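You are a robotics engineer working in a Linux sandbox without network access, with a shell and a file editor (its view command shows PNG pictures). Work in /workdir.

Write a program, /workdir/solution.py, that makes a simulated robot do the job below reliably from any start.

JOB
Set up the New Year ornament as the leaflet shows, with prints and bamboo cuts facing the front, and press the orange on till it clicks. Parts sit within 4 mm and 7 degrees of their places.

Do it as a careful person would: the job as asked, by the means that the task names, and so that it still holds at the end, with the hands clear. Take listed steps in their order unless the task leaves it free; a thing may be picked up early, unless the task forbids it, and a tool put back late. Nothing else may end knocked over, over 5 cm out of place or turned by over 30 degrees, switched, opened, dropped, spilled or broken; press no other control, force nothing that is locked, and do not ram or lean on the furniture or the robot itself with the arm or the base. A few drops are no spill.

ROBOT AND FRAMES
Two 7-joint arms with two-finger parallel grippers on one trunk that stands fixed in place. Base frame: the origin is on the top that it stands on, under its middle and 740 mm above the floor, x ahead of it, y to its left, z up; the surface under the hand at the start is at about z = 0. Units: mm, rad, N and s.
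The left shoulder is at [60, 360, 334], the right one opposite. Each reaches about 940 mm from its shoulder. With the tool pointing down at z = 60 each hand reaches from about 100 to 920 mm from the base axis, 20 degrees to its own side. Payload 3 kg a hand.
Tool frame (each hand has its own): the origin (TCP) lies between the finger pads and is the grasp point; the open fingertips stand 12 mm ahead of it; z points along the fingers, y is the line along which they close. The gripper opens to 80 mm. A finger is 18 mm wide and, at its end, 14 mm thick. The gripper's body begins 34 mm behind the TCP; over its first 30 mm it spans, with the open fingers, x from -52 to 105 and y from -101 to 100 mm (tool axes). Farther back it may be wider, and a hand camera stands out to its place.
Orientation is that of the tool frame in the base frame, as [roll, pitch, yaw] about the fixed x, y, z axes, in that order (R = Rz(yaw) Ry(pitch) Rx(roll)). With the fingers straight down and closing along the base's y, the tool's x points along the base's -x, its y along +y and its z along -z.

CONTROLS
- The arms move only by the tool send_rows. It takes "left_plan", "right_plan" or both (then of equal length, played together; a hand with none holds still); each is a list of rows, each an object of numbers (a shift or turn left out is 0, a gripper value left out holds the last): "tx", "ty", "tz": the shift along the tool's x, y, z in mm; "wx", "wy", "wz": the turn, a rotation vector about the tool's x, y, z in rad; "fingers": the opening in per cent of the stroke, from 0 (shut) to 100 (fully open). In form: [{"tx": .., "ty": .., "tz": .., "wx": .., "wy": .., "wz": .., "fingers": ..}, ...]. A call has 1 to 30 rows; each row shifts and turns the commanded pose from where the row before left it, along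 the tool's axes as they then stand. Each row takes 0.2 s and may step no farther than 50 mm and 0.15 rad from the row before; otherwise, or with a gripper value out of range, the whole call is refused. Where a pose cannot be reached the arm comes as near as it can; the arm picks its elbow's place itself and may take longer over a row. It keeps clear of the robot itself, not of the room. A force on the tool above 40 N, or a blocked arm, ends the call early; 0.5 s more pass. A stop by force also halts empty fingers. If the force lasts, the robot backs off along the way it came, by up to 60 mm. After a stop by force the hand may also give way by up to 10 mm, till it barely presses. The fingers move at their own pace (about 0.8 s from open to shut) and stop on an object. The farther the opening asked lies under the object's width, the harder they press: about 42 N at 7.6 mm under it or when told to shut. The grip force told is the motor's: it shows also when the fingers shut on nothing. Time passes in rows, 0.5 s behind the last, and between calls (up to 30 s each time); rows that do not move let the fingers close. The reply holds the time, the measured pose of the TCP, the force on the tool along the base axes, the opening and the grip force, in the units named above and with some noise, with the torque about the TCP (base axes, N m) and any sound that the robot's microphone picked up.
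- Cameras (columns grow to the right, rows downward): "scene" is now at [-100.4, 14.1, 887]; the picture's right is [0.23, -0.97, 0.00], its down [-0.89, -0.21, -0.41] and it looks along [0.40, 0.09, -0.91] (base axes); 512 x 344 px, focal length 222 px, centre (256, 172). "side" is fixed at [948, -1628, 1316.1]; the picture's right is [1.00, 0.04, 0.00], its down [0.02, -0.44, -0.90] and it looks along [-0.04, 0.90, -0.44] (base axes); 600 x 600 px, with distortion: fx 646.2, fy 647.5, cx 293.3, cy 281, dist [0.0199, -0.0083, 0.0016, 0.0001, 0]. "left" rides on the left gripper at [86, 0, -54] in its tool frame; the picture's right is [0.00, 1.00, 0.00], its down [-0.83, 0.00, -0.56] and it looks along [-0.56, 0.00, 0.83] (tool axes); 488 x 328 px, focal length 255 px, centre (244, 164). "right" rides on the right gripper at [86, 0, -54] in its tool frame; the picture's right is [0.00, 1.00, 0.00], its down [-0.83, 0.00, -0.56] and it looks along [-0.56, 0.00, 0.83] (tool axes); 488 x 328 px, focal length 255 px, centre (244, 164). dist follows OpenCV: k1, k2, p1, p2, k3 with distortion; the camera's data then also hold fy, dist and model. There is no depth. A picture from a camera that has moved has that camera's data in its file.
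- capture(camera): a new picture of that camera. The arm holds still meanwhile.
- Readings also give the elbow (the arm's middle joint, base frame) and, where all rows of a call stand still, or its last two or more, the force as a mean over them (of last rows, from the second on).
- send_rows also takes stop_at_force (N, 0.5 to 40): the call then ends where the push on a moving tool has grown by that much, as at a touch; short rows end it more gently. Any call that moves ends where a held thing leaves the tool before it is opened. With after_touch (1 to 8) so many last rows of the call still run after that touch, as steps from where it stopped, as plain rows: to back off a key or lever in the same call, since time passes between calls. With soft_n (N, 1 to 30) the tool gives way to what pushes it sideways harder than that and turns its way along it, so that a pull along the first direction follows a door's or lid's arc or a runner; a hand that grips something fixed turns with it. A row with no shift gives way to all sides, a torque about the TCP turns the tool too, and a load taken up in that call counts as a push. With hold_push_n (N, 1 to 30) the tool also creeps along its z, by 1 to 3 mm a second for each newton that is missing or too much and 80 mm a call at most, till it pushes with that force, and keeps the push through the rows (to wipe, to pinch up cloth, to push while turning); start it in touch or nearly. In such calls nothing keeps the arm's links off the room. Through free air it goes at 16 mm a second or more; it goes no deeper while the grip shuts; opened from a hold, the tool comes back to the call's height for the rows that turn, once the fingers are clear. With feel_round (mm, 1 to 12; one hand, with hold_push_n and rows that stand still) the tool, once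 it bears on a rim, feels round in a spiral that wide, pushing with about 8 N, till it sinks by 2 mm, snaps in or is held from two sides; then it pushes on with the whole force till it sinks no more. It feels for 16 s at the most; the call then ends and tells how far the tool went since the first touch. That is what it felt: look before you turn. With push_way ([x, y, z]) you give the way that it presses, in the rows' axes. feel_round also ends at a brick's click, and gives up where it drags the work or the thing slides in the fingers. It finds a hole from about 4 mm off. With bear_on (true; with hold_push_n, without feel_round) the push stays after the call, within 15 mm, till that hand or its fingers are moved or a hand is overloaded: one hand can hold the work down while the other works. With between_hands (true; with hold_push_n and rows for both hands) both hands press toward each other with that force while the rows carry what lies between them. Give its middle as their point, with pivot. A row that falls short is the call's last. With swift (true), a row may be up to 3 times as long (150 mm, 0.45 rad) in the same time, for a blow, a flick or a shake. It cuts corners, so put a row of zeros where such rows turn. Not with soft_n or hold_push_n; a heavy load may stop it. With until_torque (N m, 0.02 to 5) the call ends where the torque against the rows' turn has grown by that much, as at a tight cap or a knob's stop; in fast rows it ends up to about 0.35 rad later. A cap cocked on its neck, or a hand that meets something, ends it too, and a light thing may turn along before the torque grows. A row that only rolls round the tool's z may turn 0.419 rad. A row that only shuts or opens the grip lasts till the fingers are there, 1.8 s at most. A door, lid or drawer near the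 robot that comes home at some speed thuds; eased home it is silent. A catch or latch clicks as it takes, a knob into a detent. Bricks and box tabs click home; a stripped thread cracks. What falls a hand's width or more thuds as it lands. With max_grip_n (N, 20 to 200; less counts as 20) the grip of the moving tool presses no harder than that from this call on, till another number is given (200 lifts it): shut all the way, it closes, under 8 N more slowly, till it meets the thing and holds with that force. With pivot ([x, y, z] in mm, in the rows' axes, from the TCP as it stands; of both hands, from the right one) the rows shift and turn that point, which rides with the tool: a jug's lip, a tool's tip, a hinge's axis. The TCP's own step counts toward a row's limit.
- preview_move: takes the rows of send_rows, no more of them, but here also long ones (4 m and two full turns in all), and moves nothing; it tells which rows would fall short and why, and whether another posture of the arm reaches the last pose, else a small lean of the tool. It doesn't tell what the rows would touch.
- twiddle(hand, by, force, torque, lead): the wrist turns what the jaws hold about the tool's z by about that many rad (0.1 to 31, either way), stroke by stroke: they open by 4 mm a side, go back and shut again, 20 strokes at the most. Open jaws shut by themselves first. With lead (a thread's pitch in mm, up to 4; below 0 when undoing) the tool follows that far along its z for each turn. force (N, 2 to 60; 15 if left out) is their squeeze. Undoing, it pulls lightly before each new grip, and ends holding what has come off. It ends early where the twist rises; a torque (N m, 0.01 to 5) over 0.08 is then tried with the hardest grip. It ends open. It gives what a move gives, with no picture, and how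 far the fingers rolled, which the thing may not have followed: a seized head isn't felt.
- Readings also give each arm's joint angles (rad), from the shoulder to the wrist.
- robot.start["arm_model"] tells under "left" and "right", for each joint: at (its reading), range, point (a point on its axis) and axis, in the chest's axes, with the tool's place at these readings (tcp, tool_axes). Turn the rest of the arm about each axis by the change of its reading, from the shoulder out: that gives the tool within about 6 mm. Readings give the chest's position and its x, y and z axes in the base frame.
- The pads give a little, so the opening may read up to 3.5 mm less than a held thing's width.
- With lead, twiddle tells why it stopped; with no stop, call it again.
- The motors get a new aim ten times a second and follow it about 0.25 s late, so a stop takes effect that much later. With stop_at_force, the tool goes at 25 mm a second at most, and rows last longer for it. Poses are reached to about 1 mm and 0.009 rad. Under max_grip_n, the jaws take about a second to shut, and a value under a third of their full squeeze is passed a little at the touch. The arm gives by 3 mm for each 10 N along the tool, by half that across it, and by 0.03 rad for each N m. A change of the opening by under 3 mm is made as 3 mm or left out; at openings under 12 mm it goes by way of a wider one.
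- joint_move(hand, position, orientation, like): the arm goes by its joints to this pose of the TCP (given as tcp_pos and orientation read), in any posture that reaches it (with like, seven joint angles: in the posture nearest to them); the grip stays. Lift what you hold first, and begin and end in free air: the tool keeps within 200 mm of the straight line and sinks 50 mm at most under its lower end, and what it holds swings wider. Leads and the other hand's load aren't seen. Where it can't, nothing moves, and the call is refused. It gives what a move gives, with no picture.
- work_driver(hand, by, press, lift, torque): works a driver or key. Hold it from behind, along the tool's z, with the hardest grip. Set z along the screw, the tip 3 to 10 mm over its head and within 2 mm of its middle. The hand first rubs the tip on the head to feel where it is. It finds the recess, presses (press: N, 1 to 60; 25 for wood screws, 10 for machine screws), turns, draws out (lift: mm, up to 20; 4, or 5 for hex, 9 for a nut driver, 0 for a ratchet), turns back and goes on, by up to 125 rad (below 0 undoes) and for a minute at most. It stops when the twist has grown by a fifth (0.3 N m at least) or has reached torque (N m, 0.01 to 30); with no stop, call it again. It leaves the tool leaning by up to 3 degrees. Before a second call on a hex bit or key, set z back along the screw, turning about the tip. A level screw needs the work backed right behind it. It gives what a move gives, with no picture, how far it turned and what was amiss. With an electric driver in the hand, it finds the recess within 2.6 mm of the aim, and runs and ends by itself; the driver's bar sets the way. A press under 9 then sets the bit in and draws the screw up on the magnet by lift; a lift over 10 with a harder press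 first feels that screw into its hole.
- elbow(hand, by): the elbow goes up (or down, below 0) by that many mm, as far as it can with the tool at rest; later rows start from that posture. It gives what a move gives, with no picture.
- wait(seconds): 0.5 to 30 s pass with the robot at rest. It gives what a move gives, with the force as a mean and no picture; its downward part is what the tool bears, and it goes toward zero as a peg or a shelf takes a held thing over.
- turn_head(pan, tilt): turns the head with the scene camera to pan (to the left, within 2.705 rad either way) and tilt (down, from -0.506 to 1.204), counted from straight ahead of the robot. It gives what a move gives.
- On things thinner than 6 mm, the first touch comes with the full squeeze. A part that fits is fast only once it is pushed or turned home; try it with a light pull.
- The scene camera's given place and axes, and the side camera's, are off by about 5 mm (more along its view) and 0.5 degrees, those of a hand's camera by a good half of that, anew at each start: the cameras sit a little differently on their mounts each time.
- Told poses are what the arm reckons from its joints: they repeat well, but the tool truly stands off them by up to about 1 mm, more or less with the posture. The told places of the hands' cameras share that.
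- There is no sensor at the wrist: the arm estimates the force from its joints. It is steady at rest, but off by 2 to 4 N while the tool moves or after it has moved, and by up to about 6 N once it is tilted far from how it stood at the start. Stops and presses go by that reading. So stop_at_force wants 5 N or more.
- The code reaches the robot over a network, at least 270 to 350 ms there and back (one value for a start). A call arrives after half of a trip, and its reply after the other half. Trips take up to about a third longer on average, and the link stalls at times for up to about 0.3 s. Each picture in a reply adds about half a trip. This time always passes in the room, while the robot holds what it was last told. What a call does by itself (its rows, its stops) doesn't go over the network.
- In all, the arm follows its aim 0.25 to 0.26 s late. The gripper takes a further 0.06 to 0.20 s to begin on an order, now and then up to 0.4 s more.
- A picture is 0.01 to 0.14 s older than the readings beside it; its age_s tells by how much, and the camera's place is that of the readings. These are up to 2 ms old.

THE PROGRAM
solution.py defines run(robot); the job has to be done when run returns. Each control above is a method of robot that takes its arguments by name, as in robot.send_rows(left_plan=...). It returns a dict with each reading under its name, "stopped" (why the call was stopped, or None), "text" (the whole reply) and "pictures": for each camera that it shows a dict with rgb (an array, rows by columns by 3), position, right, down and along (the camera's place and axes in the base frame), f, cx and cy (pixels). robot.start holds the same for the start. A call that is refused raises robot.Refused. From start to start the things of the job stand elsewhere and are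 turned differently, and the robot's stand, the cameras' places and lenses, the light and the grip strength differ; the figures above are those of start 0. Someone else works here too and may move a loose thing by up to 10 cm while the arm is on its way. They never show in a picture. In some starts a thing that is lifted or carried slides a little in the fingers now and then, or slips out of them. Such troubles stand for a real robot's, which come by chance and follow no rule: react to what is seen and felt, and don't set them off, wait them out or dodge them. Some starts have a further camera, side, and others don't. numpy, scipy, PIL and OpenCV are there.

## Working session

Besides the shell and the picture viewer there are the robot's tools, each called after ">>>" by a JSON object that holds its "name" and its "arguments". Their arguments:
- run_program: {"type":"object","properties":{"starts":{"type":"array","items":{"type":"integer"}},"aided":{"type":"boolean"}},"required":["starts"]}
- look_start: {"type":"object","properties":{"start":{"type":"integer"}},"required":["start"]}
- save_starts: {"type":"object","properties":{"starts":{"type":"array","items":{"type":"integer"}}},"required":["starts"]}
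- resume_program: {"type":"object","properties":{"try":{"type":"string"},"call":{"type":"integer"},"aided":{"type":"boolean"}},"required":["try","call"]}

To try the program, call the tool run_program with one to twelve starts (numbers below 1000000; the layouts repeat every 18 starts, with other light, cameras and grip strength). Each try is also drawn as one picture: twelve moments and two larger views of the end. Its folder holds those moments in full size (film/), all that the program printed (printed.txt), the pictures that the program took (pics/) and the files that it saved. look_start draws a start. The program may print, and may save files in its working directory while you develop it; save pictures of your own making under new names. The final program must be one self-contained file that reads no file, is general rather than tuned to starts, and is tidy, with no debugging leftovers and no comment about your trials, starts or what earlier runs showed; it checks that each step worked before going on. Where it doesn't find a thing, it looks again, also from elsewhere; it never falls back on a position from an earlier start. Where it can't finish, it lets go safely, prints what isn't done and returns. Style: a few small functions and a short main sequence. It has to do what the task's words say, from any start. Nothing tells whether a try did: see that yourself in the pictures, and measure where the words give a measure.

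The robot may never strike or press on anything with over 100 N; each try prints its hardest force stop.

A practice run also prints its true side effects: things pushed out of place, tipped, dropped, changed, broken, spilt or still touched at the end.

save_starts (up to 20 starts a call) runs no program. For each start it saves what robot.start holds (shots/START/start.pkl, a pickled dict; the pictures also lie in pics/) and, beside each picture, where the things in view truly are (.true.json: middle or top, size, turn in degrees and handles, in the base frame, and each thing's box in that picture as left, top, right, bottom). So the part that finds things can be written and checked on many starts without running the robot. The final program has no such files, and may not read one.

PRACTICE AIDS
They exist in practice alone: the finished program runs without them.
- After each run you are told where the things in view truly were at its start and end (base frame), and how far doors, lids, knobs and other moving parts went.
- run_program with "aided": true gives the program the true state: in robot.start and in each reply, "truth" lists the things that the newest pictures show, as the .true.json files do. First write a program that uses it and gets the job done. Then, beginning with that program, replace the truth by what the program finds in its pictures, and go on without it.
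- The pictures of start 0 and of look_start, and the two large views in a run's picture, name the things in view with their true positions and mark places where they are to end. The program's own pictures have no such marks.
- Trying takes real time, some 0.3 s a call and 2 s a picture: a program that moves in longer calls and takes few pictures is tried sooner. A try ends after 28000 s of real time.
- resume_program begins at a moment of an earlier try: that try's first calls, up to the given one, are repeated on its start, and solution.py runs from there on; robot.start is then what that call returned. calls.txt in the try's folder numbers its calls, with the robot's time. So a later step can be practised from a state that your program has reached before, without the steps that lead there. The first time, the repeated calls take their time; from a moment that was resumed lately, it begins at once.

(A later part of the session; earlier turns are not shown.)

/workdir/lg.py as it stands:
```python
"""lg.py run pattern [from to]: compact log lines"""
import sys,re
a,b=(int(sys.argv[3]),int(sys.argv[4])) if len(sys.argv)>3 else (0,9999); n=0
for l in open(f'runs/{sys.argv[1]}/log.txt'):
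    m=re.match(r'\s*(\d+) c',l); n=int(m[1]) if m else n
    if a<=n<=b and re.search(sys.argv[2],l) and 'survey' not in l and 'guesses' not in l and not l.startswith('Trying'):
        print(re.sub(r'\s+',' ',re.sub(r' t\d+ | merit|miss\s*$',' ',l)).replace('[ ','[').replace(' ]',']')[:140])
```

>>> {"name": "run_program", "arguments": {"starts": [135,136,137,138,139,140,141,142,143,144,145,146]}}

```text
start 135: the program ran to its end; ended at 1392 s after 724 calls; force stops 0; side effects: none; picture: runs/035_start135/film.png
truly, at the start (base frame, mm): lacquer board middle [372.0, 83.0, 16.0], turned -95.0 degrees; offering stand foot middle [409.0, 307.0, 22.0], turned 36.0 degrees; offering tray middle [294.0, 426.0, 15.0], turned -108.0 degrees; large mochi middle [177.0, 218.0, 17.0], turned 171.0 degrees; small mochi middle [520.0, 81.0, 15.0], turned -13.0 degrees; straw tub middle [543.0, -4.0, 17.0], turned 116.0 degrees; bamboo bundle middle [405.0, -104.0, 50.0], turned -94.0 degrees; straw tub middle [157.0, 40.0, 17.0], turned 147.0 degrees; bamboo bundle middle [398.0, -237.0, 50.0], turned -141.0 degrees; sake barrel middle [353.0, -120.0, 18.0], turned -119.0 degrees; gold screen middle [585.0, -219.0, 71.0], turned -79.0 degrees; red fan middle [517.0, -181.0, 61.0], turned -79.0 degrees; greeting plaque middle [538.0, -290.0, 41.0], turned -79.0 degrees; toy orange middle [538.0, 243.0, 12.0], turned 75.0 degrees; leaflet middle [688.0, 298.0, 133.0], turned -90.0 degrees; ornament holder middle [556.0, -225.0, 14.0], turned -79.0 degrees
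truly, at the end (base frame, mm): lacquer board middle [372.0, 83.0, 16.0], turned -95.0 degrees; offering stand foot middle [372.0, 83.0, 36.0], turned 84.0 degrees; offering tray middle [373.0, 83.0, 65.0], turned -96.0 degrees; large mochi middle [368.0, 83.0, 79.0], turned -166.0 degrees; small mochi middle [369.0, 83.0, 102.0], turned -150.0 degrees; straw tub middle [399.0, 180.0, 31.0], turned -164.0 degrees; bamboo bundle middle [380.0, -18.0, 69.0], turned -97.0 degrees; straw tub middle [380.0, -18.0, 31.0], turned 70.0 degrees; bamboo bundle middle [400.0, 180.0, 69.0], turned -95.0 degrees; sake barrel middle [315.0, 8.0, 32.0], turned -96.0 degrees; gold screen middle [442.0, 75.0, 77.0], turned -95.0 degrees; red fan middle [411.0, 79.0, 115.0], turned -96.0 degrees; greeting plaque middle [328.0, 167.0, 47.0], turned -96.0 degrees; toy orange middle [369.0, 83.0, 121.0], turned 76.0 degrees

start 136: the program ran to its end; ended at 1333 s after 716 calls; force stops 0; side effects: none; picture: runs/035_start136/film.png
truly, at the start (base frame, mm): lacquer board middle [358.0, 69.0, 16.0], turned -19.0 degrees; offering stand foot middle [353.0, 278.0, 22.0], turned 171.0 degrees; offering tray middle [191.0, 521.0, 15.0], turned 166.0 degrees; large mochi middle [256.0, 257.0, 17.0], turned 129.0 degrees; small mochi middle [514.0, 284.0, 15.0], turned 34.0 degrees; straw tub middle [115.0, -174.0, 17.0], turned -88.0 degrees; bamboo bundle middle [329.0, -115.0, 50.0], turned -100.0 degrees; straw tub middle [201.0, -214.0, 17.0], turned 130.0 degrees; bamboo bundle middle [308.0, -180.0, 50.0], turned -163.0 degrees; sake barrel middle [575.0, -216.0, 18.0], turned 107.0 degrees; gold screen middle [482.0, -252.0, 71.0], turned -86.0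 degrees; red fan middle [419.0, -206.0, 61.0], turned -86.0 degrees; greeting plaque middle [426.0, -316.0, 41.0], turned -86.0 degrees; toy orange middle [442.0, 400.0, 12.0], turned -79.0 degrees; leaflet middle [683.0, 308.0, 133.0], turned -90.0 degrees; ornament holder middle [452.0, -254.0, 14.0], turned -86.0 degrees
truly, at the end (base frame, mm): lacquer board middle [358.0, 69.0, 16.0], turned -19.0 degrees; offering stand foot middle [358.0, 69.0, 36.0], turned 161.0 degrees; offering tray middle [358.0, 69.0, 65.0], turned -19.0 degrees; large mochi middle [357.0, 64.0, 79.0], turned 82.0 degrees; small mochi middle [356.0, 64.0, 102.0], turned 130.0 degrees; straw tub middle [270.0, 118.0, 31.0], turned -10.0 degrees; bamboo bundle middle [270.0, 118.0, 69.0], turned -20.0 degrees; straw tub middle [458.0, 53.0, 31.0], turned 98.0 degrees; bamboo bundle middle [458.0, 52.0, 69.0], turned -20.0 degrees; sake barrel middle [417.0, -4.0, 32.0], turned -20.0 degrees; gold screen middle [381.0, 135.0, 77.0], turned -19.0 degrees; red fan middle [371.0, 104.0, 115.0], turned -19.0 degrees; greeting plaque middle [266.0, 46.0, 47.0], turned -19.0 degrees; toy orange middle [356.0, 64.0, 121.0], turned 169.0 degrees

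start 137: the program ran to its end; ended at 1507 s after 796 calls; force stops 0; side effects: none; picture: runs/035_start137/film.png
truly, at the start (base frame, mm): lacquer board middle [240.0, 138.0, 16.0], turned -171.0 degrees; offering stand foot middle [291.0, 340.0, 22.0], turned -172.0 degrees; offering tray middle [187.0, 552.0, 15.0], turned 25.0 degrees; large mochi middle [497.0, 379.0, 17.0], turned -125.0 degrees; small mochi middle [433.0, 203.0, 15.0], turned -1.0 degrees; straw tub middle [550.0, 90.0, 17.0], turned 2.0 degrees; bamboo bundle middle [286.0, -45.0, 50.0], turned -66.0 degrees; straw tub middle [133.0, -99.0, 17.0], turned 148.0 degrees; bamboo bundle middle [296.0, -136.0, 50.0], turned -94.0 degrees; sake barrel middle [194.0, -217.0, 18.0], turned -161.0 degrees; gold screen middle [467.0, -165.0, 71.0], turned -90.0 degrees; red fan middle [407.0, -115.0, 61.0], turned -90.0 degrees; greeting plaque middle [408.0, -225.0, 41.0], turned -90.0 degrees; toy orange middle [411.0, 439.0, 12.0], turned -159.0 degrees; leaflet middle [683.0, 274.0, 133.0], turned -91.0 degrees; ornament holder middle [437.0, -165.0, 14.0], turned -90.0 degrees
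truly, at the end (base frame, mm): lacquer board middle [266.0, 138.0, 16.0], turned -146.0 degrees; offering stand foot middle [265.0, 138.0, 36.0], turned -56.0 degrees; offering tray middle [266.0, 139.0, 65.0], turned -146.0 degrees; large mochi middle [263.0, 144.0, 79.0], turned 95.0 degrees; small mochi middle [263.0, 145.0, 102.0], turned 73.0 degrees; straw tub middle [359.0, 179.0, 31.0], turned -136.0 degrees; bamboo bundle middle [193.0, 67.0, 69.0], turned -146.0 degrees; straw tub middle [193.0, 67.0, 31.0], turned -32.0 degrees; bamboo bundle middle [359.0, 179.0, 69.0], turned -147.0 degrees; sake barrel middle [171.0, 135.0, 32.0], turned -146.0 degrees; gold screen middle [307.0, 77.0, 77.0], turned -146.0 degrees; red fan middle [286.0, 109.0, 115.0], turned -146.0 degrees; greeting plaque middle [303.0, 226.0, 47.0], turned -146.0 degrees; toy orange middle [263.0, 145.0, 121.0], turned 50.0 degrees

start 138: the program ran to its end; ended at 1475 s after 722 calls; force stops 0; side effects: none; picture: runs/035_start138/film.png
truly, at the start (base frame, mm): lacquer board middle [255.0, -71.0, 16.0], turned -6.0 degrees; offering stand foot middle [312.0, 96.0, 22.0], turned -29.0 degrees; offering tray middle [471.0, 392.0, 15.0], turned -35.0 degrees; large mochi middle [219.0, 293.0, 17.0], turned -119.0 degrees; small mochi middle [214.0, 101.0, 15.0], turned -134.0 degrees; straw tub middle [548.0, -237.0, 17.0], turned 55.0 degrees; bamboo bundle middle [379.0, -247.0, 50.0], turned -99.0 degrees; straw tub middle [159.0, -235.0, 17.0], turned -160.0 degrees; bamboo bundle middle [311.0, -265.0, 50.0], turned -137.0 degrees; sake barrel middle [562.0, -299.0, 18.0], turned -38.0 degrees; gold screen middle [490.0, -320.0, 71.0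], turned -90.0 degrees; red fan middle [430.0, -270.0, 61.0], turned -90.0 degrees; greeting plaque middle [430.0, -380.0, 41.0], turned -90.0 degrees; toy orange middle [399.0, 228.0, 12.0], turned 144.0 degrees; leaflet middle [586.0, 79.0, 133.0], turned -102.0 degrees; ornament holder middle [460.0, -320.0, 14.0], turned -90.0 degrees
truly, at the end (base frame, mm): lacquer board middle [255.0, -71.0, 16.0], turned -6.0 degrees; offering stand foot middle [254.0, -71.0, 36.0], turned -6.0 degrees; offering tray middle [255.0, -71.0, 65.0], turned -6.0 degrees; large mochi middle [254.0, -77.0, 79.0], turned -152.0 degrees; small mochi middle [254.0, -77.0, 102.0], turned 147.0 degrees; straw tub middle [548.0, -237.0, 17.0], turned 55.0 degrees; bamboo bundle middle [379.0, -247.0, 50.0], turned -99.0 degrees; straw tub middle [359.0, 160.0, 17.0], turned 129.0 degrees; bamboo bundle middle [311.0, -265.0, 50.0], turned -137.0 degrees; sake barrel middle [562.0, -299.0, 18.0], turned -38.0 degrees; gold screen middle [261.0, -1.0, 77.0], turned -6.0 degrees; red fan middle [258.0, -33.0, 115.0], turned -6.0 degrees; greeting plaque middle [430.0, -380.0, 41.0], turned -90.0 degrees; toy orange middle [254.0, -77.0, 121.0], turned 44.0 degrees
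Not done, as no hand has room for the tub: tub, tub, bamboo, bamboo, barrel, plaque

start 139: the program ran to its end; ended at 1726 s after 848 calls; force stops 0; side effects: none; picture: runs/035_start139/film.png
truly, at the start (base frame, mm): lacquer board middle [349.0, 155.0, 16.0], turned -88.0 degrees; offering stand foot middle [480.0, 382.0, 22.0], turned -123.0 degrees; offering tray middle [346.0, 543.0, 15.0], turned -61.0 degrees; large mochi middle [528.0, 262.0, 17.0], turned -5.0 degrees; small mochi middle [486.0, 90.0, 15.0], turned -59.0 degrees; straw tub middle [182.0, 177.0, 17.0], turned -46.0 degrees; bamboo bundle middle [254.0, -122.0, 50.0], turned -95.0 degrees; straw tub middle [198.0, 88.0, 17.0], turned -59.0 degrees; bamboo bundle middle [300.0, -117.0, 50.0], turned -160.0 degrees; sake barrel middle [599.0, -148.0, 18.0], turned 61.0 degrees; gold screen middle [472.0, -176.0, 71.0], turned -92.0 degrees; red fan middle [415.0, -124.0, 61.0], turned -92.0 degrees; greeting plaque middle [410.0, -234.0, 41.0], turned -92.0 degrees; leaflet middle [696.0, 306.0, 133.0], turned -92.0 degrees; ornament holder middle [443.0, -175.0, 14.0], turned -92.0 degrees
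truly, at the end (base frame, mm): lacquer board middle [349.0, 155.0, 16.0], turned -88.0 degrees; offering stand foot middle [348.0, 155.0, 36.0], turned 2.0 degrees; offering tray middle [349.0, 155.0, 65.0], turned -89.0 degrees; large mochi middle [344.0, 156.0, 79.0], turned -13.0 degrees; small mochi middle [344.0, 156.0, 102.0], turned -178.0 degrees; straw tub middle [370.0, 56.0, 31.0], turned -119.0 degrees; bamboo bundle middle [370.0, 56.0, 69.0], turned -87.0 degrees; straw tub middle [362.0, 255.0, 31.0], turned -5.0 degrees; bamboo bundle middle [363.0, 255.0, 69.0], turned -89.0 degrees; sake barrel middle [300.0, 73.0, 32.0], turned -89.0 degrees; gold screen middle [418.0, 157.0, 77.0], turned -88.0 degrees; red fan middle [387.0, 156.0, 115.0], turned -89.0 degrees; greeting plaque middle [295.0, 233.0, 47.0], turned -88.0 degrees; toy orange middle [344.0, 156.0, 121.0], turned 57.0 degrees

start 140: the program ran to its end; ended at 2053 s after 993 calls; force stops 0; side effects: none; picture: runs/035_start140/film.png
truly, at the start (base frame, mm): lacquer board middle [357.0, -121.0, 16.0], turned 8.0 degrees; offering stand foot middle [200.0, 58.0, 22.0], turned 104.0 degrees; offering tray middle [418.0, 266.0, 15.0], turned -113.0 degrees; large mochi middle [511.0, 97.0, 17.0], turned -157.0 degrees; small mochi middle [249.0, 212.0, 15.0], turned 32.0 degrees; straw tub middle [203.0, -354.0, 17.0], turned 108.0 degrees; bamboo bundle middle [300.0, -344.0, 50.0], turned -29.0 degrees; straw tub middle [260.0, -544.0, 17.0], turned -3.0 degrees; bamboo bundle middle [275.0, -409.0, 50.0], turned -140.0 degrees; sake barrel middle [182.0, -544.0, 18.0], turned 143.0 degrees; gold screen middle [488.0, -381.0, 71.0], turned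 -98.0 degrees; red fan middle [436.0, -323.0, 61.0], turned -98.0 degrees; greeting plaque middle [420.0, -432.0, 41.0], turned -98.0 degrees; toy orange middle [307.0, 67.0, 12.0], turned -58.0 degrees; leaflet middle [702.0, 88.0, 133.0], turned -89.0 degrees; ornament holder middle [458.0, -377.0, 14.0], turned -98.0 degrees
truly, at the end (base frame, mm): lacquer board middle [357.0, -121.0, 16.0], turned 8.0 degrees; offering stand foot middle [358.0, -121.0, 36.0], turned 8.0 degrees; offering tray middle [358.0, -120.0, 65.0], turned 8.0 degrees; large mochi middle [360.0, -125.0, 79.0], turned 106.0 degrees; small mochi middle [360.0, -125.0, 102.0], turned 115.0 degrees; straw tub middle [454.0, -90.0, 31.0], turned 131.0 degrees; bamboo bundle middle [454.0, -90.0, 69.0], turned 8.0 degrees; straw tub middle [257.0, -117.0, 31.0], turned -114.0 degrees; bamboo bundle middle [257.0, -117.0, 69.0], turned 8.0 degrees; sake barrel middle [444.0, -160.0, 32.0], turned 7.0 degrees; gold screen middle [348.0, -52.0, 77.0], turned 8.0 degrees; red fan middle [353.0, -83.0, 115.0], turned 8.0 degrees; greeting plaque middle [286.0, -183.0, 47.0], turned 8.0 degrees; toy orange middle [360.0, -125.0, 121.0], turned -93.0 degrees

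start 141: the program ran to its end; ended at 1426 s after 728 calls; force stops 0; side effects: none; picture: runs/035_start141/film.png
truly, at the start (base frame, mm): lacquer board middle [320.0, 130.0, 16.0], turned -90.0 degrees; offering stand foot middle [259.0, 329.0, 22.0], turned -177.0 degrees; offering tray middle [307.0, 603.0, 15.0], turned 138.0 degrees; large mochi middle [466.0, 192.0, 17.0], turned -35.0 degrees; small mochi middle [463.0, 580.0, 15.0], turned -173.0 degrees; straw tub middle [230.0, -271.0, 17.0], turned 6.0 degrees; bamboo bundle middle [331.0, -82.0, 50.0], turned -88.0 degrees; straw tub middle [186.0, 132.0, 17.0], turned -46.0 degrees; bamboo bundle middle [397.0, -155.0, 50.0], turned -97.0 degrees; sake barrel middle [185.0, -11.0, 18.0], turned -171.0 degrees; gold screen middle [503.0, -168.0, 71.0], turned -91.0 degrees; red fan middle [444.0, -117.0, 61.0], turned -91.0 degrees; greeting plaque middle [442.0, -227.0, 41.0], turned -91.0 degrees; toy orange middle [381.0, 342.0, 12.0], turned -165.0 degrees; leaflet middle [634.0, 353.0, 133.0], turned -86.0 degrees; ornament holder middle [473.0, -167.0, 14.0], turned -91.0 degrees
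truly, at the end (base frame, mm): lacquer board middle [320.0, 130.0, 16.0], turned -90.0 degrees; offering stand foot middle [320.0, 130.0, 36.0], turned -90.0 degrees; offering tray middle [320.0, 130.0, 65.0], turned -90.0 degrees; large mochi middle [316.0, 130.0, 79.0], turned 131.0 degrees; small mochi middle [317.0, 129.0, 102.0], turned -51.0 degrees; straw tub middle [337.0, 30.0, 31.0], turned -178.0 degrees; bamboo bundle middle [337.0, 30.0, 69.0], turned -90.0 degrees; straw tub middle [339.0, 230.0, 31.0], turned -68.0 degrees; bamboo bundle middle [339.0, 230.0, 69.0], turned -90.0 degrees; sake barrel middle [270.0, 49.0, 32.0], turned -90.0 degrees; gold screen middle [387.0, 129.0, 77.0], turned -90.0 degrees; red fan middle [359.0, 130.0, 115.0], turned -90.0 degrees; greeting plaque middle [268.0, 210.0, 47.0], turned -90.0 degrees; toy orange middle [317.0, 129.0, 121.0], turned 142.0 degrees

start 142: the program ran to its end; ended at 1323 s after 696 calls; force stops 0; side effects: none; picture: runs/035_start142/film.png
truly, at the start (base frame, mm): lacquer board middle [414.0, 126.0, 16.0], turned 173.0 degrees; offering stand foot middle [282.0, 330.0, 22.0], turned -95.0 degrees; offering tray middle [207.0, 505.0, 15.0], turned 9.0 degrees; large mochi middle [391.0, 474.0, 17.0], turned -127.0 degrees; small mochi middle [155.0, 203.0, 15.0], turned 17.0 degrees; straw tub middle [261.0, -156.0, 17.0], turned 159.0 degrees; bamboo bundle middle [278.0, -7.0, 50.0], turned -66.0 degrees; straw tub middle [228.0, 186.0, 17.0], turned -143.0 degrees; bamboo bundle middle [300.0, -64.0, 50.0], turned -138.0 degrees; sake barrel middle [196.0, -37.0, 18.0], turned -100.0 degrees; gold screen middle [493.0, -176.0, 71.0], turned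 -102.0 degrees; red fan middle [445.0, -114.0, 61.0], turned -102.0 degrees; greeting plaque middle [422.0, -222.0, 41.0], turned -102.0 degrees; toy orange middle [305.0, 527.0, 12.0], turned -9.0 degrees; leaflet middle [695.0, 370.0, 133.0], turned -83.0 degrees; ornament holder middle [464.0, -170.0, 14.0], turned -102.0 degrees
truly, at the end (base frame, mm): lacquer board middle [414.0, 126.0, 16.0], turned 173.0 degrees; offering stand foot middle [414.0, 126.0, 36.0], turned -7.0 degrees; offering tray middle [414.0, 127.0, 65.0], turned 174.0 degrees; large mochi middle [414.0, 132.0, 79.0], turned -112.0 degrees; small mochi middle [415.0, 131.0, 102.0], turned 132.0 degrees; straw tub middle [313.0, 119.0, 31.0], turned -104.0 degrees; bamboo bundle middle [511.0, 97.0, 69.0], turned 172.0 degrees; straw tub middle [511.0, 97.0, 31.0], turned -86.0 degrees; bamboo bundle middle [313.0, 119.0, 69.0], turned 172.0 degrees; sake barrel middle [340.0, 185.0, 32.0], turned 174.0 degrees; gold screen middle [406.0, 56.0, 77.0], turned 173.0 degrees; red fan middle [410.0, 89.0, 115.0], turned 173.0 degrees; greeting plaque middle [499.0, 168.0, 47.0], turned 173.0 degrees; toy orange middle [415.0, 131.0, 121.0], turned -8.0 degrees

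start 143: the program ran to its end; ended at 1922 s after 1079 calls; force stops 0; side effects: none; picture: runs/035_start143/film.png
truly, at the start (base frame, mm): lacquer board middle [353.0, 12.0, 16.0], turned -94.0 degrees; offering stand foot middle [540.0, -51.0, 22.0], turned -125.0 degrees; offering tray middle [501.0, 324.0, 15.0], turned 105.0 degrees; large mochi middle [138.0, 168.0, 17.0], turned -64.0 degrees; small mochi middle [521.0, 54.0, 15.0], turned -51.0 degrees; straw tub middle [273.0, -323.0, 17.0], turned -1.0 degrees; bamboo bundle middle [244.0, -257.0, 50.0], turned -41.0 degrees; straw tub middle [231.0, -416.0, 17.0], turned 146.0 degrees; bamboo bundle middle [414.0, -345.0, 50.0], turned -103.0 degrees; sake barrel middle [151.0, 24.0, 18.0], turned 114.0 degrees; gold screen middle [565.0, -241.0, 71.0], turned -80.0 degrees; red fan middle [497.0, -202.0, 61.0], turned -80.0 degrees; greeting plaque middle [516.0, -310.0, 41.0], turned -80.0 degrees; toy orange middle [371.0, 318.0, 12.0], turned -45.0 degrees; leaflet middle [710.0, 145.0, 133.0], turned -93.0 degrees; ornament holder middle [535.0, -246.0, 14.0], turned -80.0 degrees
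truly, at the end (base frame, mm): lacquer board middle [353.0, 13.0, 16.0], turned -94.0 degrees; offering stand foot middle [353.0, 13.0, 36.0], turned 176.0 degrees; offering tray middle [354.0, 13.0, 65.0], turned -94.0 degrees; large mochi middle [348.0, 14.0, 79.0], turned -157.0 degrees; small mochi middle [349.0, 14.0, 102.0], turned 132.0 degrees; straw tub middle [363.0, -88.0, 31.0], turned 72.0 degrees; bamboo bundle middle [364.0, -88.0, 69.0], turned -94.0 degrees; straw tub middle [378.0, 111.0, 31.0], turned -92.0 degrees; bamboo bundle middle [377.0, 111.0, 69.0], turned -93.0 degrees; sake barrel middle [296.0, -64.0, 32.0], turned -94.0 degrees; gold screen middle [422.0, 7.0, 77.0], turned -94.0 degrees; red fan middle [392.0, 10.0, 115.0], turned -94.0 degrees; greeting plaque middle [307.0, 96.0, 47.0], turned -94.0 degrees; toy orange middle [349.0, 14.0, 121.0], turned -130.0 degrees

start 144: the program ran to its end; ended at 1608 s after 835 calls; force stops 0; side effects: none; picture: runs/035_start144/film.png
truly, at the start (base frame, mm): lacquer board middle [237.0, 103.0, 16.0], turned 134.0 degrees; offering stand foot middle [373.0, 465.0, 22.0], turned -117.0 degrees; offering tray middle [219.0, 346.0, 15.0], turned 119.0 degrees; large mochi middle [464.0, 295.0, 17.0], turned -24.0 degrees; small mochi middle [248.0, 544.0, 15.0], turned -31.0 degrees; straw tub middle [586.0, -82.0, 17.0], turned -31.0 degrees; bamboo bundle middle [274.0, -147.0, 50.0], turned -79.0 degrees; straw tub middle [298.0, -339.0, 17.0], turned -119.0 degrees; bamboo bundle middle [233.0, -220.0, 50.0], turned -162.0 degrees; sake barrel middle [577.0, -203.0, 18.0], turned 145.0 degrees; gold screen middle [486.0, -228.0, 71.0], turned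 -87.0 degrees; red fan middle [423.0, -181.0, 61.0], turned -87.0 degrees; greeting plaque middle [429.0, -291.0, 41.0], turned -87.0 degrees; leaflet middle [677.0, 205.0, 133.0], turned -102.0 degrees; ornament holder middle [456.0, -230.0, 14.0], turned -87.0 degrees
truly, at the end (base frame, mm): lacquer board middle [258.0, 85.0, 16.0], turned 110.0 degrees; offering stand foot middle [257.0, 86.0, 36.0], turned 20.0 degrees; offering tray middle [257.0, 86.0, 65.0], turned 110.0 degrees; large mochi middle [262.0, 88.0, 79.0], turned 68.0 degrees; small mochi middle [263.0, 88.0, 102.0], turned -81.0 degrees; straw tub middle [207.0, 174.0, 31.0], turned 115.0 degrees; bamboo bundle middle [275.0, -16.0, 69.0], turned 109.0 degrees; straw tub middle [275.0, -15.0, 31.0], turned 143.0 degrees; bamboo bundle middle [207.0, 173.0, 69.0], turned 109.0 degrees; sake barrel middle [277.0, 177.0, 32.0], turned 109.0 degrees; gold screen middle [192.0, 61.0, 77.0], turned 110.0 degrees; red fan middle [218.0, 72.0, 115.0], turned 110.0 degrees; greeting plaque middle [333.0, 28.0, 47.0], turned 110.0 degrees; toy orange middle [263.0, 88.0, 121.0], turned -37.0 degrees

start 145: the program ran to its end; ended at 1297 s after 696 calls; force stops 0; side effects: none; picture: runs/035_start145/film.png
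truly, at the start (base frame, mm): lacquer board middle [345.0, 164.0, 16.0], turned -99.0 degrees; offering stand foot middle [505.0, 140.0, 22.0], turned -22.0 degrees; offering tray middle [226.0, 422.0, 15.0], turned 59.0 degrees; large mochi middle [559.0, 248.0, 17.0], turned 92.0 degrees; small mochi middle [474.0, 515.0, 15.0], turned 101.0 degrees; straw tub middle [166.0, 18.0, 17.0], turned -146.0 degrees; bamboo bundle middle [294.0, -84.0, 50.0], turned -80.0 degrees; straw tub middle [187.0, -103.0, 17.0], turned -59.0 degrees; bamboo bundle middle [368.0, -160.0, 50.0], turned -124.0 degrees; sake barrel middle [251.0, -38.0, 18.0], turned 94.0 degrees; gold screen middle [559.0, -175.0, 71.0], turned -75.0 degrees; red fan middle [488.0, -142.0, 61.0], turned -75.0 degrees; greeting plaque middle [517.0, -248.0, 41.0], turned -75.0 degrees; toy orange middle [412.0, 354.0, 12.0], turned -52.0 degrees; leaflet middle [718.0, 320.0, 133.0], turned -89.0 degrees; ornament holder middle [530.0, -182.0, 14.0], turned -75.0 degrees
truly, at the end (base frame, mm): lacquer board middle [345.0, 164.0, 16.0], turned -99.0 degrees; offering stand foot middle [345.0, 164.0, 36.0], turned -10.0 degrees; offering tray middle [346.0, 164.0, 65.0], turned -99.0 degrees; large mochi middle [341.0, 164.0, 79.0], turned 75.0 degrees; small mochi middle [341.0, 163.0, 102.0], turned -147.0 degrees; straw tub middle [379.0, 259.0, 31.0], turned -111.0 degrees; bamboo bundle middle [379.0, 260.0, 69.0], turned -101.0 degrees; straw tub middle [347.0, 62.0, 31.0], turned -41.0 degrees; bamboo bundle middle [347.0, 61.0, 69.0], turned -99.0 degrees; sake barrel middle [283.0, 93.0, 32.0], turned -97.0 degrees; gold screen middle [414.0, 152.0, 77.0], turned -99.0 degrees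; red fan middle [383.0, 158.0, 115.0], turned -99.0 degrees; greeting plaque middle [307.0, 251.0, 47.0], turned -99.0 degrees; toy orange middle [341.0, 163.0, 121.0], turned 172.0 degrees

start 146: the program ran to its end; ended at 1614 s after 882 calls; force stops 0; side effects: none; picture: runs/035_start146/film.png
truly, at the start (base frame, mm): lacquer board middle [421.0, -51.0, 16.0], turned -84.0 degrees; offering stand foot middle [236.0, -64.0, 22.0], turned -5.0 degrees; offering tray middle [116.0, 150.0, 15.0], turned -7.0 degrees; large mochi middle [452.0, 185.0, 17.0], turned -74.0 degrees; small mochi middle [381.0, 338.0, 15.0], turned -171.0 degrees; straw tub middle [136.0, -43.0, 17.0], turned -42.0 degrees; bamboo bundle middle [252.0, -367.0, 50.0], turned -58.0 degrees; straw tub middle [346.0, -317.0, 17.0], turned -119.0 degrees; bamboo bundle middle [350.0, -401.0, 50.0], turned -155.0 degrees; sake barrel middle [215.0, -213.0, 18.0], turned 167.0 degrees; gold screen middle [506.0, -455.0, 71.0], turned -76.0 degrees; red fan middle [436.0, -421.0, 61.0], turned -76.0 degrees; greeting plaque middle [462.0, -528.0, 41.0], turned -76.0 degrees; toy orange middle [297.0, 148.0, 12.0], turned 141.0 degrees; leaflet middle [675.0, -51.0, 133.0], turned -103.0 degrees; ornament holder middle [477.0, -462.0, 14.0], turned -76.0 degrees
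truly, at the end (base frame, mm): lacquer board middle [421.0, -51.0, 16.0], turned -84.0 degrees; offering stand foot middle [421.0, -51.0, 36.0], turned 5.0 degrees; offering tray middle [421.0, -51.0, 65.0], turned -84.0 degrees; large mochi middle [417.0, -51.0, 79.0], turned -143.0 degrees; small mochi middle [418.0, -51.0, 102.0], turned 65.0 degrees; straw tub middle [429.0, 49.0, 31.0], turned 98.0 degrees; bamboo bundle middle [449.0, -149.0, 69.0], turned -84.0 degrees; straw tub middle [448.0, -149.0, 31.0], turned 87.0 degrees; bamboo bundle middle [429.0, 49.0, 69.0], turned -86.0 degrees; sake barrel middle [378.0, -136.0, 32.0], turned -84.0 degrees; gold screen middle [491.0, -45.0, 77.0], turned -84.0 degrees; red fan middle [459.0, -46.0, 115.0], turned -85.0 degrees; greeting plaque middle [361.0, 23.0, 47.0], turned -85.0 degrees; toy orange middle [418.0, -51.0, 121.0], turned 29.0 degrees
```

```bash
cd /workdir && ls && wc -l src/* solution.py && python lg.py 035_start138 "tub|TROUBLE|shift|room" | head -80
```

```text
__pycache__
_joined.py
build.py
c0.log
c1.log
calib.py
cand_scre.pkl
cand_tray.pkl
cands0.pkl
cands1.pkl
crop.py
dev_drop0.py
dev_log.py
dev_probe.py
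dev_probe2.py
dev_resume.py
dev_slip.py
dev_survey.py
devlib.py
dims.py
e1.py
e2.py
e3.py
e4.py
e5.py
ed.py
kin.py
lay.py
layouts.pkl
leaf.npy
leafviews.pkl
lg.py
lib.py
m1.py
m2.py
measure.py
mkresume.py
mont.py
mounts.pkl
o1.txt
o2.txt
o3.txt
o32.txt
o60_far_foot.pkl
o60_far_smal.pkl
o60_near_foot.pkl
o60_near_smal.pkl
o63.pkl
old
ortho.py
pics
plaq.npy
plaq.pkl
pv.py
r1.py
r2.py
r3.py
r4.py
refine.py
routes
runs
shots
show.py
show2.py
solution.py
src
start0
stats.py
t1.py
t10.py
t100.py
t101.py
t102.py
t103.py
t104.py
t105.py
t106.py
t107.py
t108.py
t11.py
t110.py
t111.py
t112.py
t113.py
t114.py
t115.py
t116.py
t117.py
t118.py
t119.py
t12.py
t120.py
t121.py
t122.py
t123.py
t124.py
t125.py
t126.py
t127.py
t128.py
t129.py
t13.py
t130.py
t131.py
t132.py
t14.py
t15.py
t16.py
t17.py
t18.py
t19.py
t2.py
t20.py
t21.py
t3.py
t30.py
t31.py
t32.py
t33.py
t34.py
t35.py
t36.py
t37.py
t38.py
t39.py
t4.py
t40.py
t41.py
t42.py
t43.py
t44.py
t45.py
t46.py
t47.py
t48.py
t49.py
t5.py
t50.py
t51.py
t52.py
t53.py
t54.py
t55.py
t56.py
t57.py
t58.py
t59.py
t6.py
t60.py
t61.py
t62.py
t63.py
t64.py
t65.py
t66.py
t67.py
t68.py
t69.py
t7.py
t70.py
t71.py
t72.py
t73.py
t74.py
t75.py
t76.py
t77.py
t78.py
t79.py
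t8.py
t80.py
t81.py
t82.py
t83.py
t84.py
t9.py
t90.py
t91.py
t92.py
t93.py
t94.py
t95.py
t96.py
t97.py
t98.py
t99.py
   102 src/a_base.py
   124 src/b_shape.py
   189 src/c_parts.py
   238 src/d_vision.py
   102 src/e_arm.py
   289 src/f_motion.py
   333 src/g_find.py
   176 src/h_grasp.py
   245 src/i_job.py
   221 src/j_main.py
  2103 solution.py
  4122 total
 TROUBLE the tray is not where it was c186 
 REFUSED right from [-0.97, 0.84, 1.84, 2.59, -1.11, 0.87, -0.53] to [-1.03, 1.0, 1.61, 2.84, -1.29, 0.87, -0.26] other [-1.49, -0.4, -0.0, 
 REFUSED right from [-1.0, 0.9, 1.73, 2.72, -1.19, 0.86, -0.39] to [-1.03, 1.0, 1.61, 2.84, -1.29, 0.87, -0.26] other [-1.49, -0.4, -0.0, 1.
 REFUSED right from [-1.02, 0.93, 1.67, 2.78, -1.23, 0.85, -0.33] to [-1.03, 1.0, 1.61, 2.84, -1.29, 0.87, -0.26] other [-1.49, -0.4, -0.0, 
 TROUBLE joint_move was refused: it found no way there; nothing moved c285 
 REFUSED right from [-1.1, 0.61, 1.74, 2.88, -0.96, 0.53, -0.45] to [-1.07, 0.72, 1.68, 2.86, -1.08, 0.62, -0.37] other [-1.49, -0.4, -0.0, 
 REFUSED right from [-1.1, 0.61, 1.74, 2.88, -0.96, 0.53, -0.45] to [-1.08, 0.66, 1.71, 2.87, -1.02, 0.58, -0.41] other [-1.49, -0.4, -0.0, 
 REFUSED right from [-1.1, 0.61, 1.74, 2.88, -0.96, 0.53, -0.45] to [-1.09, 0.63, 1.72, 2.88, -0.99, 0.56, -0.43] other [-1.49, -0.4, -0.0, 
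 REFUSED right from [-1.1, 0.61, 1.74, 2.88, -0.96, 0.53, -0.45] to [-1.08, 0.66, 1.71, 2.87, -1.02, 0.58, -0.41] other [-1.49, -0.4, -0.0, 
 REFUSED right from [-1.1, 0.61, 1.74, 2.88, -0.96, 0.53, -0.45] to [-1.07, 0.72, 1.68, 2.86, -1.08, 0.62, -0.37] other [-1.49, -0.4, -0.0, 
 REFUSED right from [-1.1, 0.61, 1.74, 2.88, -0.96, 0.53, -0.45] to [-1.08, 0.66, 1.71, 2.87, -1.02, 0.58, -0.41] other [-1.49, -0.4, -0.0, 
 REFUSED right from [-1.1, 0.61, 1.74, 2.88, -0.96, 0.53, -0.45] to [-1.07, 0.72, 1.68, 2.86, -1.08, 0.62, -0.37] other [-1.49, -0.4, -0.0, 
 REFUSED right from [-1.1, 0.61, 1.74, 2.88, -0.96, 0.53, -0.45] to [-1.06, 0.72, 1.68, 2.86, -1.09, 0.62, -0.37] other [-1.49, -0.4, -0.0, 
 REFUSED right from [-1.1, 0.61, 1.74, 2.88, -0.96, 0.53, -0.45] to [-1.08, 0.66, 1.71, 2.87, -1.03, 0.58, -0.41] other [-1.49, -0.4, -0.0, 
 REFUSED right from [-1.1, 0.61, 1.74, 2.88, -0.96, 0.53, -0.45] to [-1.09, 0.63, 1.72, 2.88, -1.0, 0.56, -0.43] other [-1.49, -0.4, -0.0, 1
 REFUSED right from [-1.1, 0.61, 1.74, 2.88, -0.96, 0.53, -0.45] to [-1.08, 0.66, 1.71, 2.87, -1.03, 0.58, -0.41] other [-1.49, -0.4, -0.0, 
 REFUSED right from [-1.1, 0.61, 1.74, 2.88, -0.96, 0.53, -0.45] to [-1.06, 0.72, 1.68, 2.86, -1.09, 0.62, -0.37] other [-1.49, -0.4, -0.0, 
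 REFUSED right from [-1.1, 0.61, 1.74, 2.88, -0.96, 0.53, -0.45] to [-1.08, 0.66, 1.71, 2.87, -1.03, 0.58, -0.41] other [-1.49, -0.4, -0.0, 
 REFUSED right from [-1.1, 0.61, 1.74, 2.88, -0.96, 0.53, -0.45] to [-1.06, 0.72, 1.68, 2.86, -1.09, 0.62, -0.37] other [-1.49, -0.4, -0.0, 
 REFUSED right from [-0.86, -0.79, -0.04, 2.12, 0.27, 1.54, -0.15] to [-0.31, -1.19, -0.03, 2.32, 0.58, 1.6, 0.46] other [0.36, 0.69, 0.9, 1
 TROUBLE the small mochi is not where it was c427 
 77 c492 tub take 1.32 l0.85/390 
 78 c495 tub take 1.36 l0.89/554 
 79 c498 tub take 1.25 l0.86/630 
 80 c499 tub gripped left 33.2 of 34.0 pitch -10 cost 3 
 81 c505 tub set down at [360. 159.9 0.1] tilt 0 
 find tub 1.33 [0. -0. 1. 358.6 160.5 1.] 
 examine tub 1.38 [0. 0. 1. 358.7 160.5 0.] 
 82 c530 tub found again 
 TROUBLE no hand has room for the tub c530 
 find tub 1.35 [0. 0. 1. 549. -237.1 0.] 
 examine tub 1.44 [-0. 0. 1. 548.8 -237.9 1.5] 
 83 c543 tub found again 
 TROUBLE no hand has room for the tub c543 
 find tub 1.30 [0. -0. 1. 547.7 -237.1 0.7] 
 examine tub 1.39 [-0. 0. 1. 548.3 -237.1 0.6] 
 84 c568 tub found again 
 TROUBLE no hand has room for the tub c568 
 find tub 1.31 [-0. 0. 1. 547.7 -236.5 0.] 
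 examine tub 1.42 [0. 0. 1. 547.8 -237.1 0.6] 
 85 c585 tub found again 
 TROUBLE no hand has room for the tub c585 
 find tub 1.28 [-0. 0. 1. 359.6 159.8 0.7] 
 examine tub 1.31 [-0. 0. 1. 359.4 160.5 1.2] 
 86 c609 tub found again 
 TROUBLE no hand has room for the tub c609 
 find tub 1.35 [0. 0. 1. 547.8 -237. 0.1] 
 examine tub 1.30 [-0. 0. 1. 547.9 -236.7 0.] 
 87 c638 tub found again 
 TROUBLE no hand has room for the tub c638 
 find tub 1.35 [-0. 0. 1. 548.4 -236.4 1.1] 
 examine tub 1.38 [-0. -0. 1. 548.6 -236.1 1.2] 
 88 c655 tub found again 
 TROUBLE no hand has room for the tub c655 
 find tub 1.32 [-0. 0. 1. 358.6 160. 0.9] 
 examine tub 1.38 [0. -0. 1. 358.7 160.2 1.6] 
 89 c682 tub found again 
 TROUBLE no hand has room for the tub c682 
 find tub 1.29 [-0. -0. 1. 359.9 160.4 0.6] 
 examine tub 1.40 [0. 0. 1. 359.4 158.8 3.3] 
 90 c702 tub found again 
 TROUBLE no hand has room for the tub c702 
 find tub 1.32 [-0. 0. 1. 359. 160.2 0.] 
 examine tub 1.40 [-0. 0. 1. 359.2 159.7 0.9] 
 91 c718 tub found again 
 TROUBLE no hand has room for the tub c718 
Not done, as no hand has room for the tub: tub, tub, bamboo, bamboo, barrel, plaque 
```

```bash
cd /workdir && cat src/j_main.py
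```

```text
# ---------------------------------------------------------------- the job

def leaflet_steps(things):
    """The seats, in the order of the leaflet."""
    def the(kind, number=0):
        return [thing for thing in things if thing.kind is kind][number]
    board = the(BOARD)
    return [Seat(the(FOOT), board, flat(0, 0, 14), 7), Seat(the(SCREEN), board, flat(0, 70, 14), 18),
            Seat(the(TRAY), the(FOOT), flat(0, 0, 36.7), 7.5),
            Seat(the(LARGE), the(TRAY), flat(0, -5, 11), 11), Seat(the(FAN), the(TRAY), flat(0, 38, 11), 18),
            Seat(the(SMALL), the(LARGE), flat(0, 0, 25.7), 8),
            Seat(the(FRUIT), the(SMALL), flat(0, 0, 21.2), 8),
            Seat(the(TUB), board, flat(-100, 18, 14), 8), Seat(the(TUB, 1), board, flat(100, 18, 14), 8),
            Seat(the(BAMBOO), the(TUB), flat(0, 0, 5), 29), Seat(the(BAMBOO, 1), the(TUB, 1), flat(0, 0, 5), 29),
            Seat(the(BARREL), board, flat(80, -50, 14), 8), Seat(the(PLAQUE), board, flat(-80, -52, 14), 12)]


def loose_parts(cell):
    """The parts that stand on the bare table."""
    return [thing for thing in cell.things if not thing.parent and thing.kind not in (BOARD, HOLDER, LEAFLET)]


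def slot_seat(cell, thing):
    return Seat(thing, cell.holder, SLOTS[thing.kind], 20)


def lay_down(cell, arm):
    """Sets the held part on a free spot, as upright as the hand can. What cannot stand goes back in its slot."""
    thing, spots = arm.load, free_spots(cell)
    if thing.kind in SHEETS:
        return put(cell, arm, slot_seat(cell, thing))
    pitch, drop = grid(range(-60, 61, 5), (0, 9, 18)).T
    rests = flat(z=drop) @ thing.kind.resting(spin(Y, pitch * DEG) @ (DOWN @ thing.T)[:3, :3])
    tilt = np.arccos(np.clip(rests[:, 2, 2], -1, 1)) / DEG
    for rest, poses in itertools.product(rests[np.argsort(tilt + drop * 20 / (20 + tilt))], spots):
        costs = [ways_to_place(cell, arm, T[None]).cost.min() + DICE.uniform(0, 2) for T in poses @ rest]
        if min(costs) < np.inf:
            return set_down(cell, arm, poses[np.argmin(costs)] @ rest)
    raise NoWay(f'there is no free spot for the {thing.name}')


def persist(cell, step, *arguments, tries=10):
    """Does a step. After a mishap the hands rise, lost things are looked for, and it is tried in another way."""
    for attempt in range(tries):
        try:
            for arm in cell.arms:
                arm.whim = DICE.normal(0, min(attempt, 3) / 4, 7) * [0.3, 1, 0.3, 1, 1, 1, 1]
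                if attempt:
                    cell.rise(arm)
            for thing in cell.things:
                if thing.lost:
                    find_again(cell, thing)
            return step(cell, *arguments)
        except Trouble as trouble:
            LOG('TROUBLE %s' % trouble, cell, None, None)
            if attempt == tries - 1:
                raise
            print(f'Trying again, as {trouble}.')


def move(cell, pick, seat):
    take(cell, pick)
    put(cell, pick.arm, seat)


def set_aside(cell, thing):
    """Stands a loose part on a free spot. Where the hands have no room for it, it is pushed out or a neighbour goes."""
    if (pick := Pick(cell, thing)).cost < np.inf:
        take(cell, pick)
        lay_down(cell, pick.arm)
    elif ways := list(shoves(cell, thing)):
        shove(cell, thing, *min(ways, key=FIRST)[1:])
    else:
        clear_around(cell, thing.world(), thing)


def restand(cell, thing, pick):
    """Stands a part where it can be taken in a way that also suits its seat."""
    spot = stopover(cell, thing, pick.taking, pick.leaving)
    LOG('aside to %s' % spot[:2, 3], cell, thing, [])
    pick = Pick(cell, thing, spot)
    take(cell, pick)
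    set_down(cell, pick.arm, spot)


def clear_around(cell, T, thing):
    """Sets aside the loose part that stands nearest to a pose, save this one."""
    near = [part for part in loose_parts(cell) if part is not thing and apart(part.T, T)[0] < 220]
    for part in sorted(near, key=lambda part: apart(part.T, T)[0] * DICE.uniform(0.8, 1.2)):
        if Pick(cell, part).cost < np.inf:
            return set_aside(cell, part)
    thing.lost = not thing.parent
    raise NoWay(f'no hand has room for the {thing.name}')


def choose(cell, seat):
    """The best pick for a seat. Of two parts that are alike, the handier becomes the seat's."""
    thing = seat.thing
    parts = [thing] if thing.parent else [part for part in loose_parts(cell) if part.kind is thing.kind]
    for part in parts:
        if part.kind in (BAMBOO, BARREL, PLAQUE) and not part.parent:
            study(cell, part)
    pick = min([Pick(cell, part, seat.goal()) for part in parts], key=lambda p: (p.cost, p.taking.cost.min()))
    thing.T, pick.thing.T, pick.thing = pick.thing.T, thing.T, thing
    return pick


def set_up(cell, seat):
    """Brings a part to its seat. Where no one grasp will do well, it or a neighbour is first stood elsewhere."""
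    thing = seat.thing
    if thing.parent is seat.base and seat.taken():
        return seat.accept()
    for arm in cell.arms:
        if arm.load is thing and seat.tries < 2:
            seat.tries += 1
            return put(cell, arm, seat)
        if arm.load:
            lay_down(cell, arm)
    seat.tries = 0
    for turn in range(1, 11):
        detour = np.inf if thing.kind in SLOTS else 14 * turn
        if down := [part for part in loose_parts(cell) if not part.standing() and part.kind not in SHEETS]:
            set_aside(cell, down[0])
        elif (pick := choose(cell, seat)).cost < pick.taking.cost.min() + pick.leaving.cost.min() + detour:
            return move(cell, pick, seat)
        elif pick.leaving.cost.min() == np.inf:
            clear_around(cell, seat.goal(), thing)
        elif pick.taking.cost.min() == np.inf or thing.parent is cell.holder:
            clear_around(cell, thing.world(), thing)
        elif thing.kind in SHEETS:
            move(cell, Pick(cell, thing, slot_seat(cell, thing).goal()), slot_seat(cell, thing))
        else:
            restand(cell, thing, pick)
    raise NoWay(f'no hand has room for the {thing.name}')


def cramped(cell, T, needed):
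    """Whether the hands would have too few ways to set some part, were the board at this pose."""
    trial = copy.copy(cell)
    trial.things = [Thing(thing.kind, T if thing is cell.board else thing.world()) for thing in cell.things]
    seats = leaflet_steps(trial.things)
    for seat in seats:
        seat.thing.attach(seat.base, seat.goal())
    for seat in reversed(seats):
        trial.things.remove(seat.thing)
        if np.isfinite(ways_to_leave(trial, seat.thing, seat.goal()).cost).sum() < needed:
            return True
    return False


def board_shifts(cell):
    """Poses to which the board can be slid, the nearest first, each with the loose parts that are in the way."""
    board, share, options = cell.board, np.linspace(0, 1, 8), []
    rim = balls(4, np.linspace(BOARD_CORNERS, np.roll(BOARD_CORNERS, 1, 0), 16).reshape(-1, 3))
    for distance, heading, turn in grid((25, 44, 80, 110, 140), range(0, 360, 30), (0, -12, 12, -25, 25)):
        way = flat(*np.outer(spin(Z, heading * DEG) @ X * distance, share)) @ board.T @ flat(yaw=share * turn * DEG)
        swept = carried(way, rim)
        met = [thing for thing in cell.things if thing is not board and nears(swept, thing.blocks())]
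        if set(met) <= set(loose_parts(cell)) and not nears(swept, cell.body) and on_table(cell.table, swept[-1]).all():
            options.append((distance + abs(turn) / 2 + 20 * len(met), way[-1], met))
    return [option[1:] for option in sorted(options, key=lambda option: option[0])]


def nears(swept, blocks):
    """Whether moving balls come too near to the blocks, and nearer than they were at first."""
    room = clearance(swept, blocks, -np.inf)
    return room.min() < min(8, room[0])


def slide_board(cell, pick, T):
    """Slides the empty board by its boss."""
    arm, board = pick.arm, cell.board
    seize(cell, pick, 60)
    board.lost = True
    cell.slide(arm, T @ inv(board.T) @ arm.aim, step=6, stop_at_force=25)
    LOG('shift from %s %.0f to %s %.0f force %s' % (board.T[:2, 3], yaw_of(board.T) / DEG, T[:2, 3], yaw_of(T) / DEG, arm.force), cell, None, None)
    board.T = T
    cell.grip(arm, pick.opening)
    cell.rise(arm)


def make_room(cell):
    """Where the board stands so that the hands could not fill it, slides it by as little as will do."""
    if not cramped(cell, cell.board.T, 3):
        return
    for T, met in board_shifts(cell):
        if not cramped(cell, T, 5) and (pick := Pick(cell, cell.board, T)).cost < np.inf:
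            if not met:
                return slide_board(cell, pick, T)
            set_aside(cell, met[0])
            return make_room(cell)


def withdraw(cell):
    """Empties the hands and parks them."""
    for arm in cell.arms:
        cell.rise(arm)
    for arm in cell.arms:
        if arm.load:
            lay_down(cell, arm)
    for arm in cell.arms:
        cell.make_way(arm)


def run(robot):
    cell, to_do = Cell(robot), None
    try:
        persist(cell, survey, tries=3)
        to_do = leaflet_steps(cell.things)
        persist(cell, make_room, tries=5)
        while to_do:
            persist(cell, set_up, to_do[0])
            to_do.pop(0)
    except Trouble as trouble:
        print(f'Not done, as {trouble}:', ', '.join(seat.thing.name for seat in to_do) if to_do else 'all parts')
    for thing in cell.things:
        thing.lost = False
    try:
        persist(cell, withdraw, tries=4)
    except Trouble as trouble:
        print(f'The hands are not parked, as {trouble}.')
```

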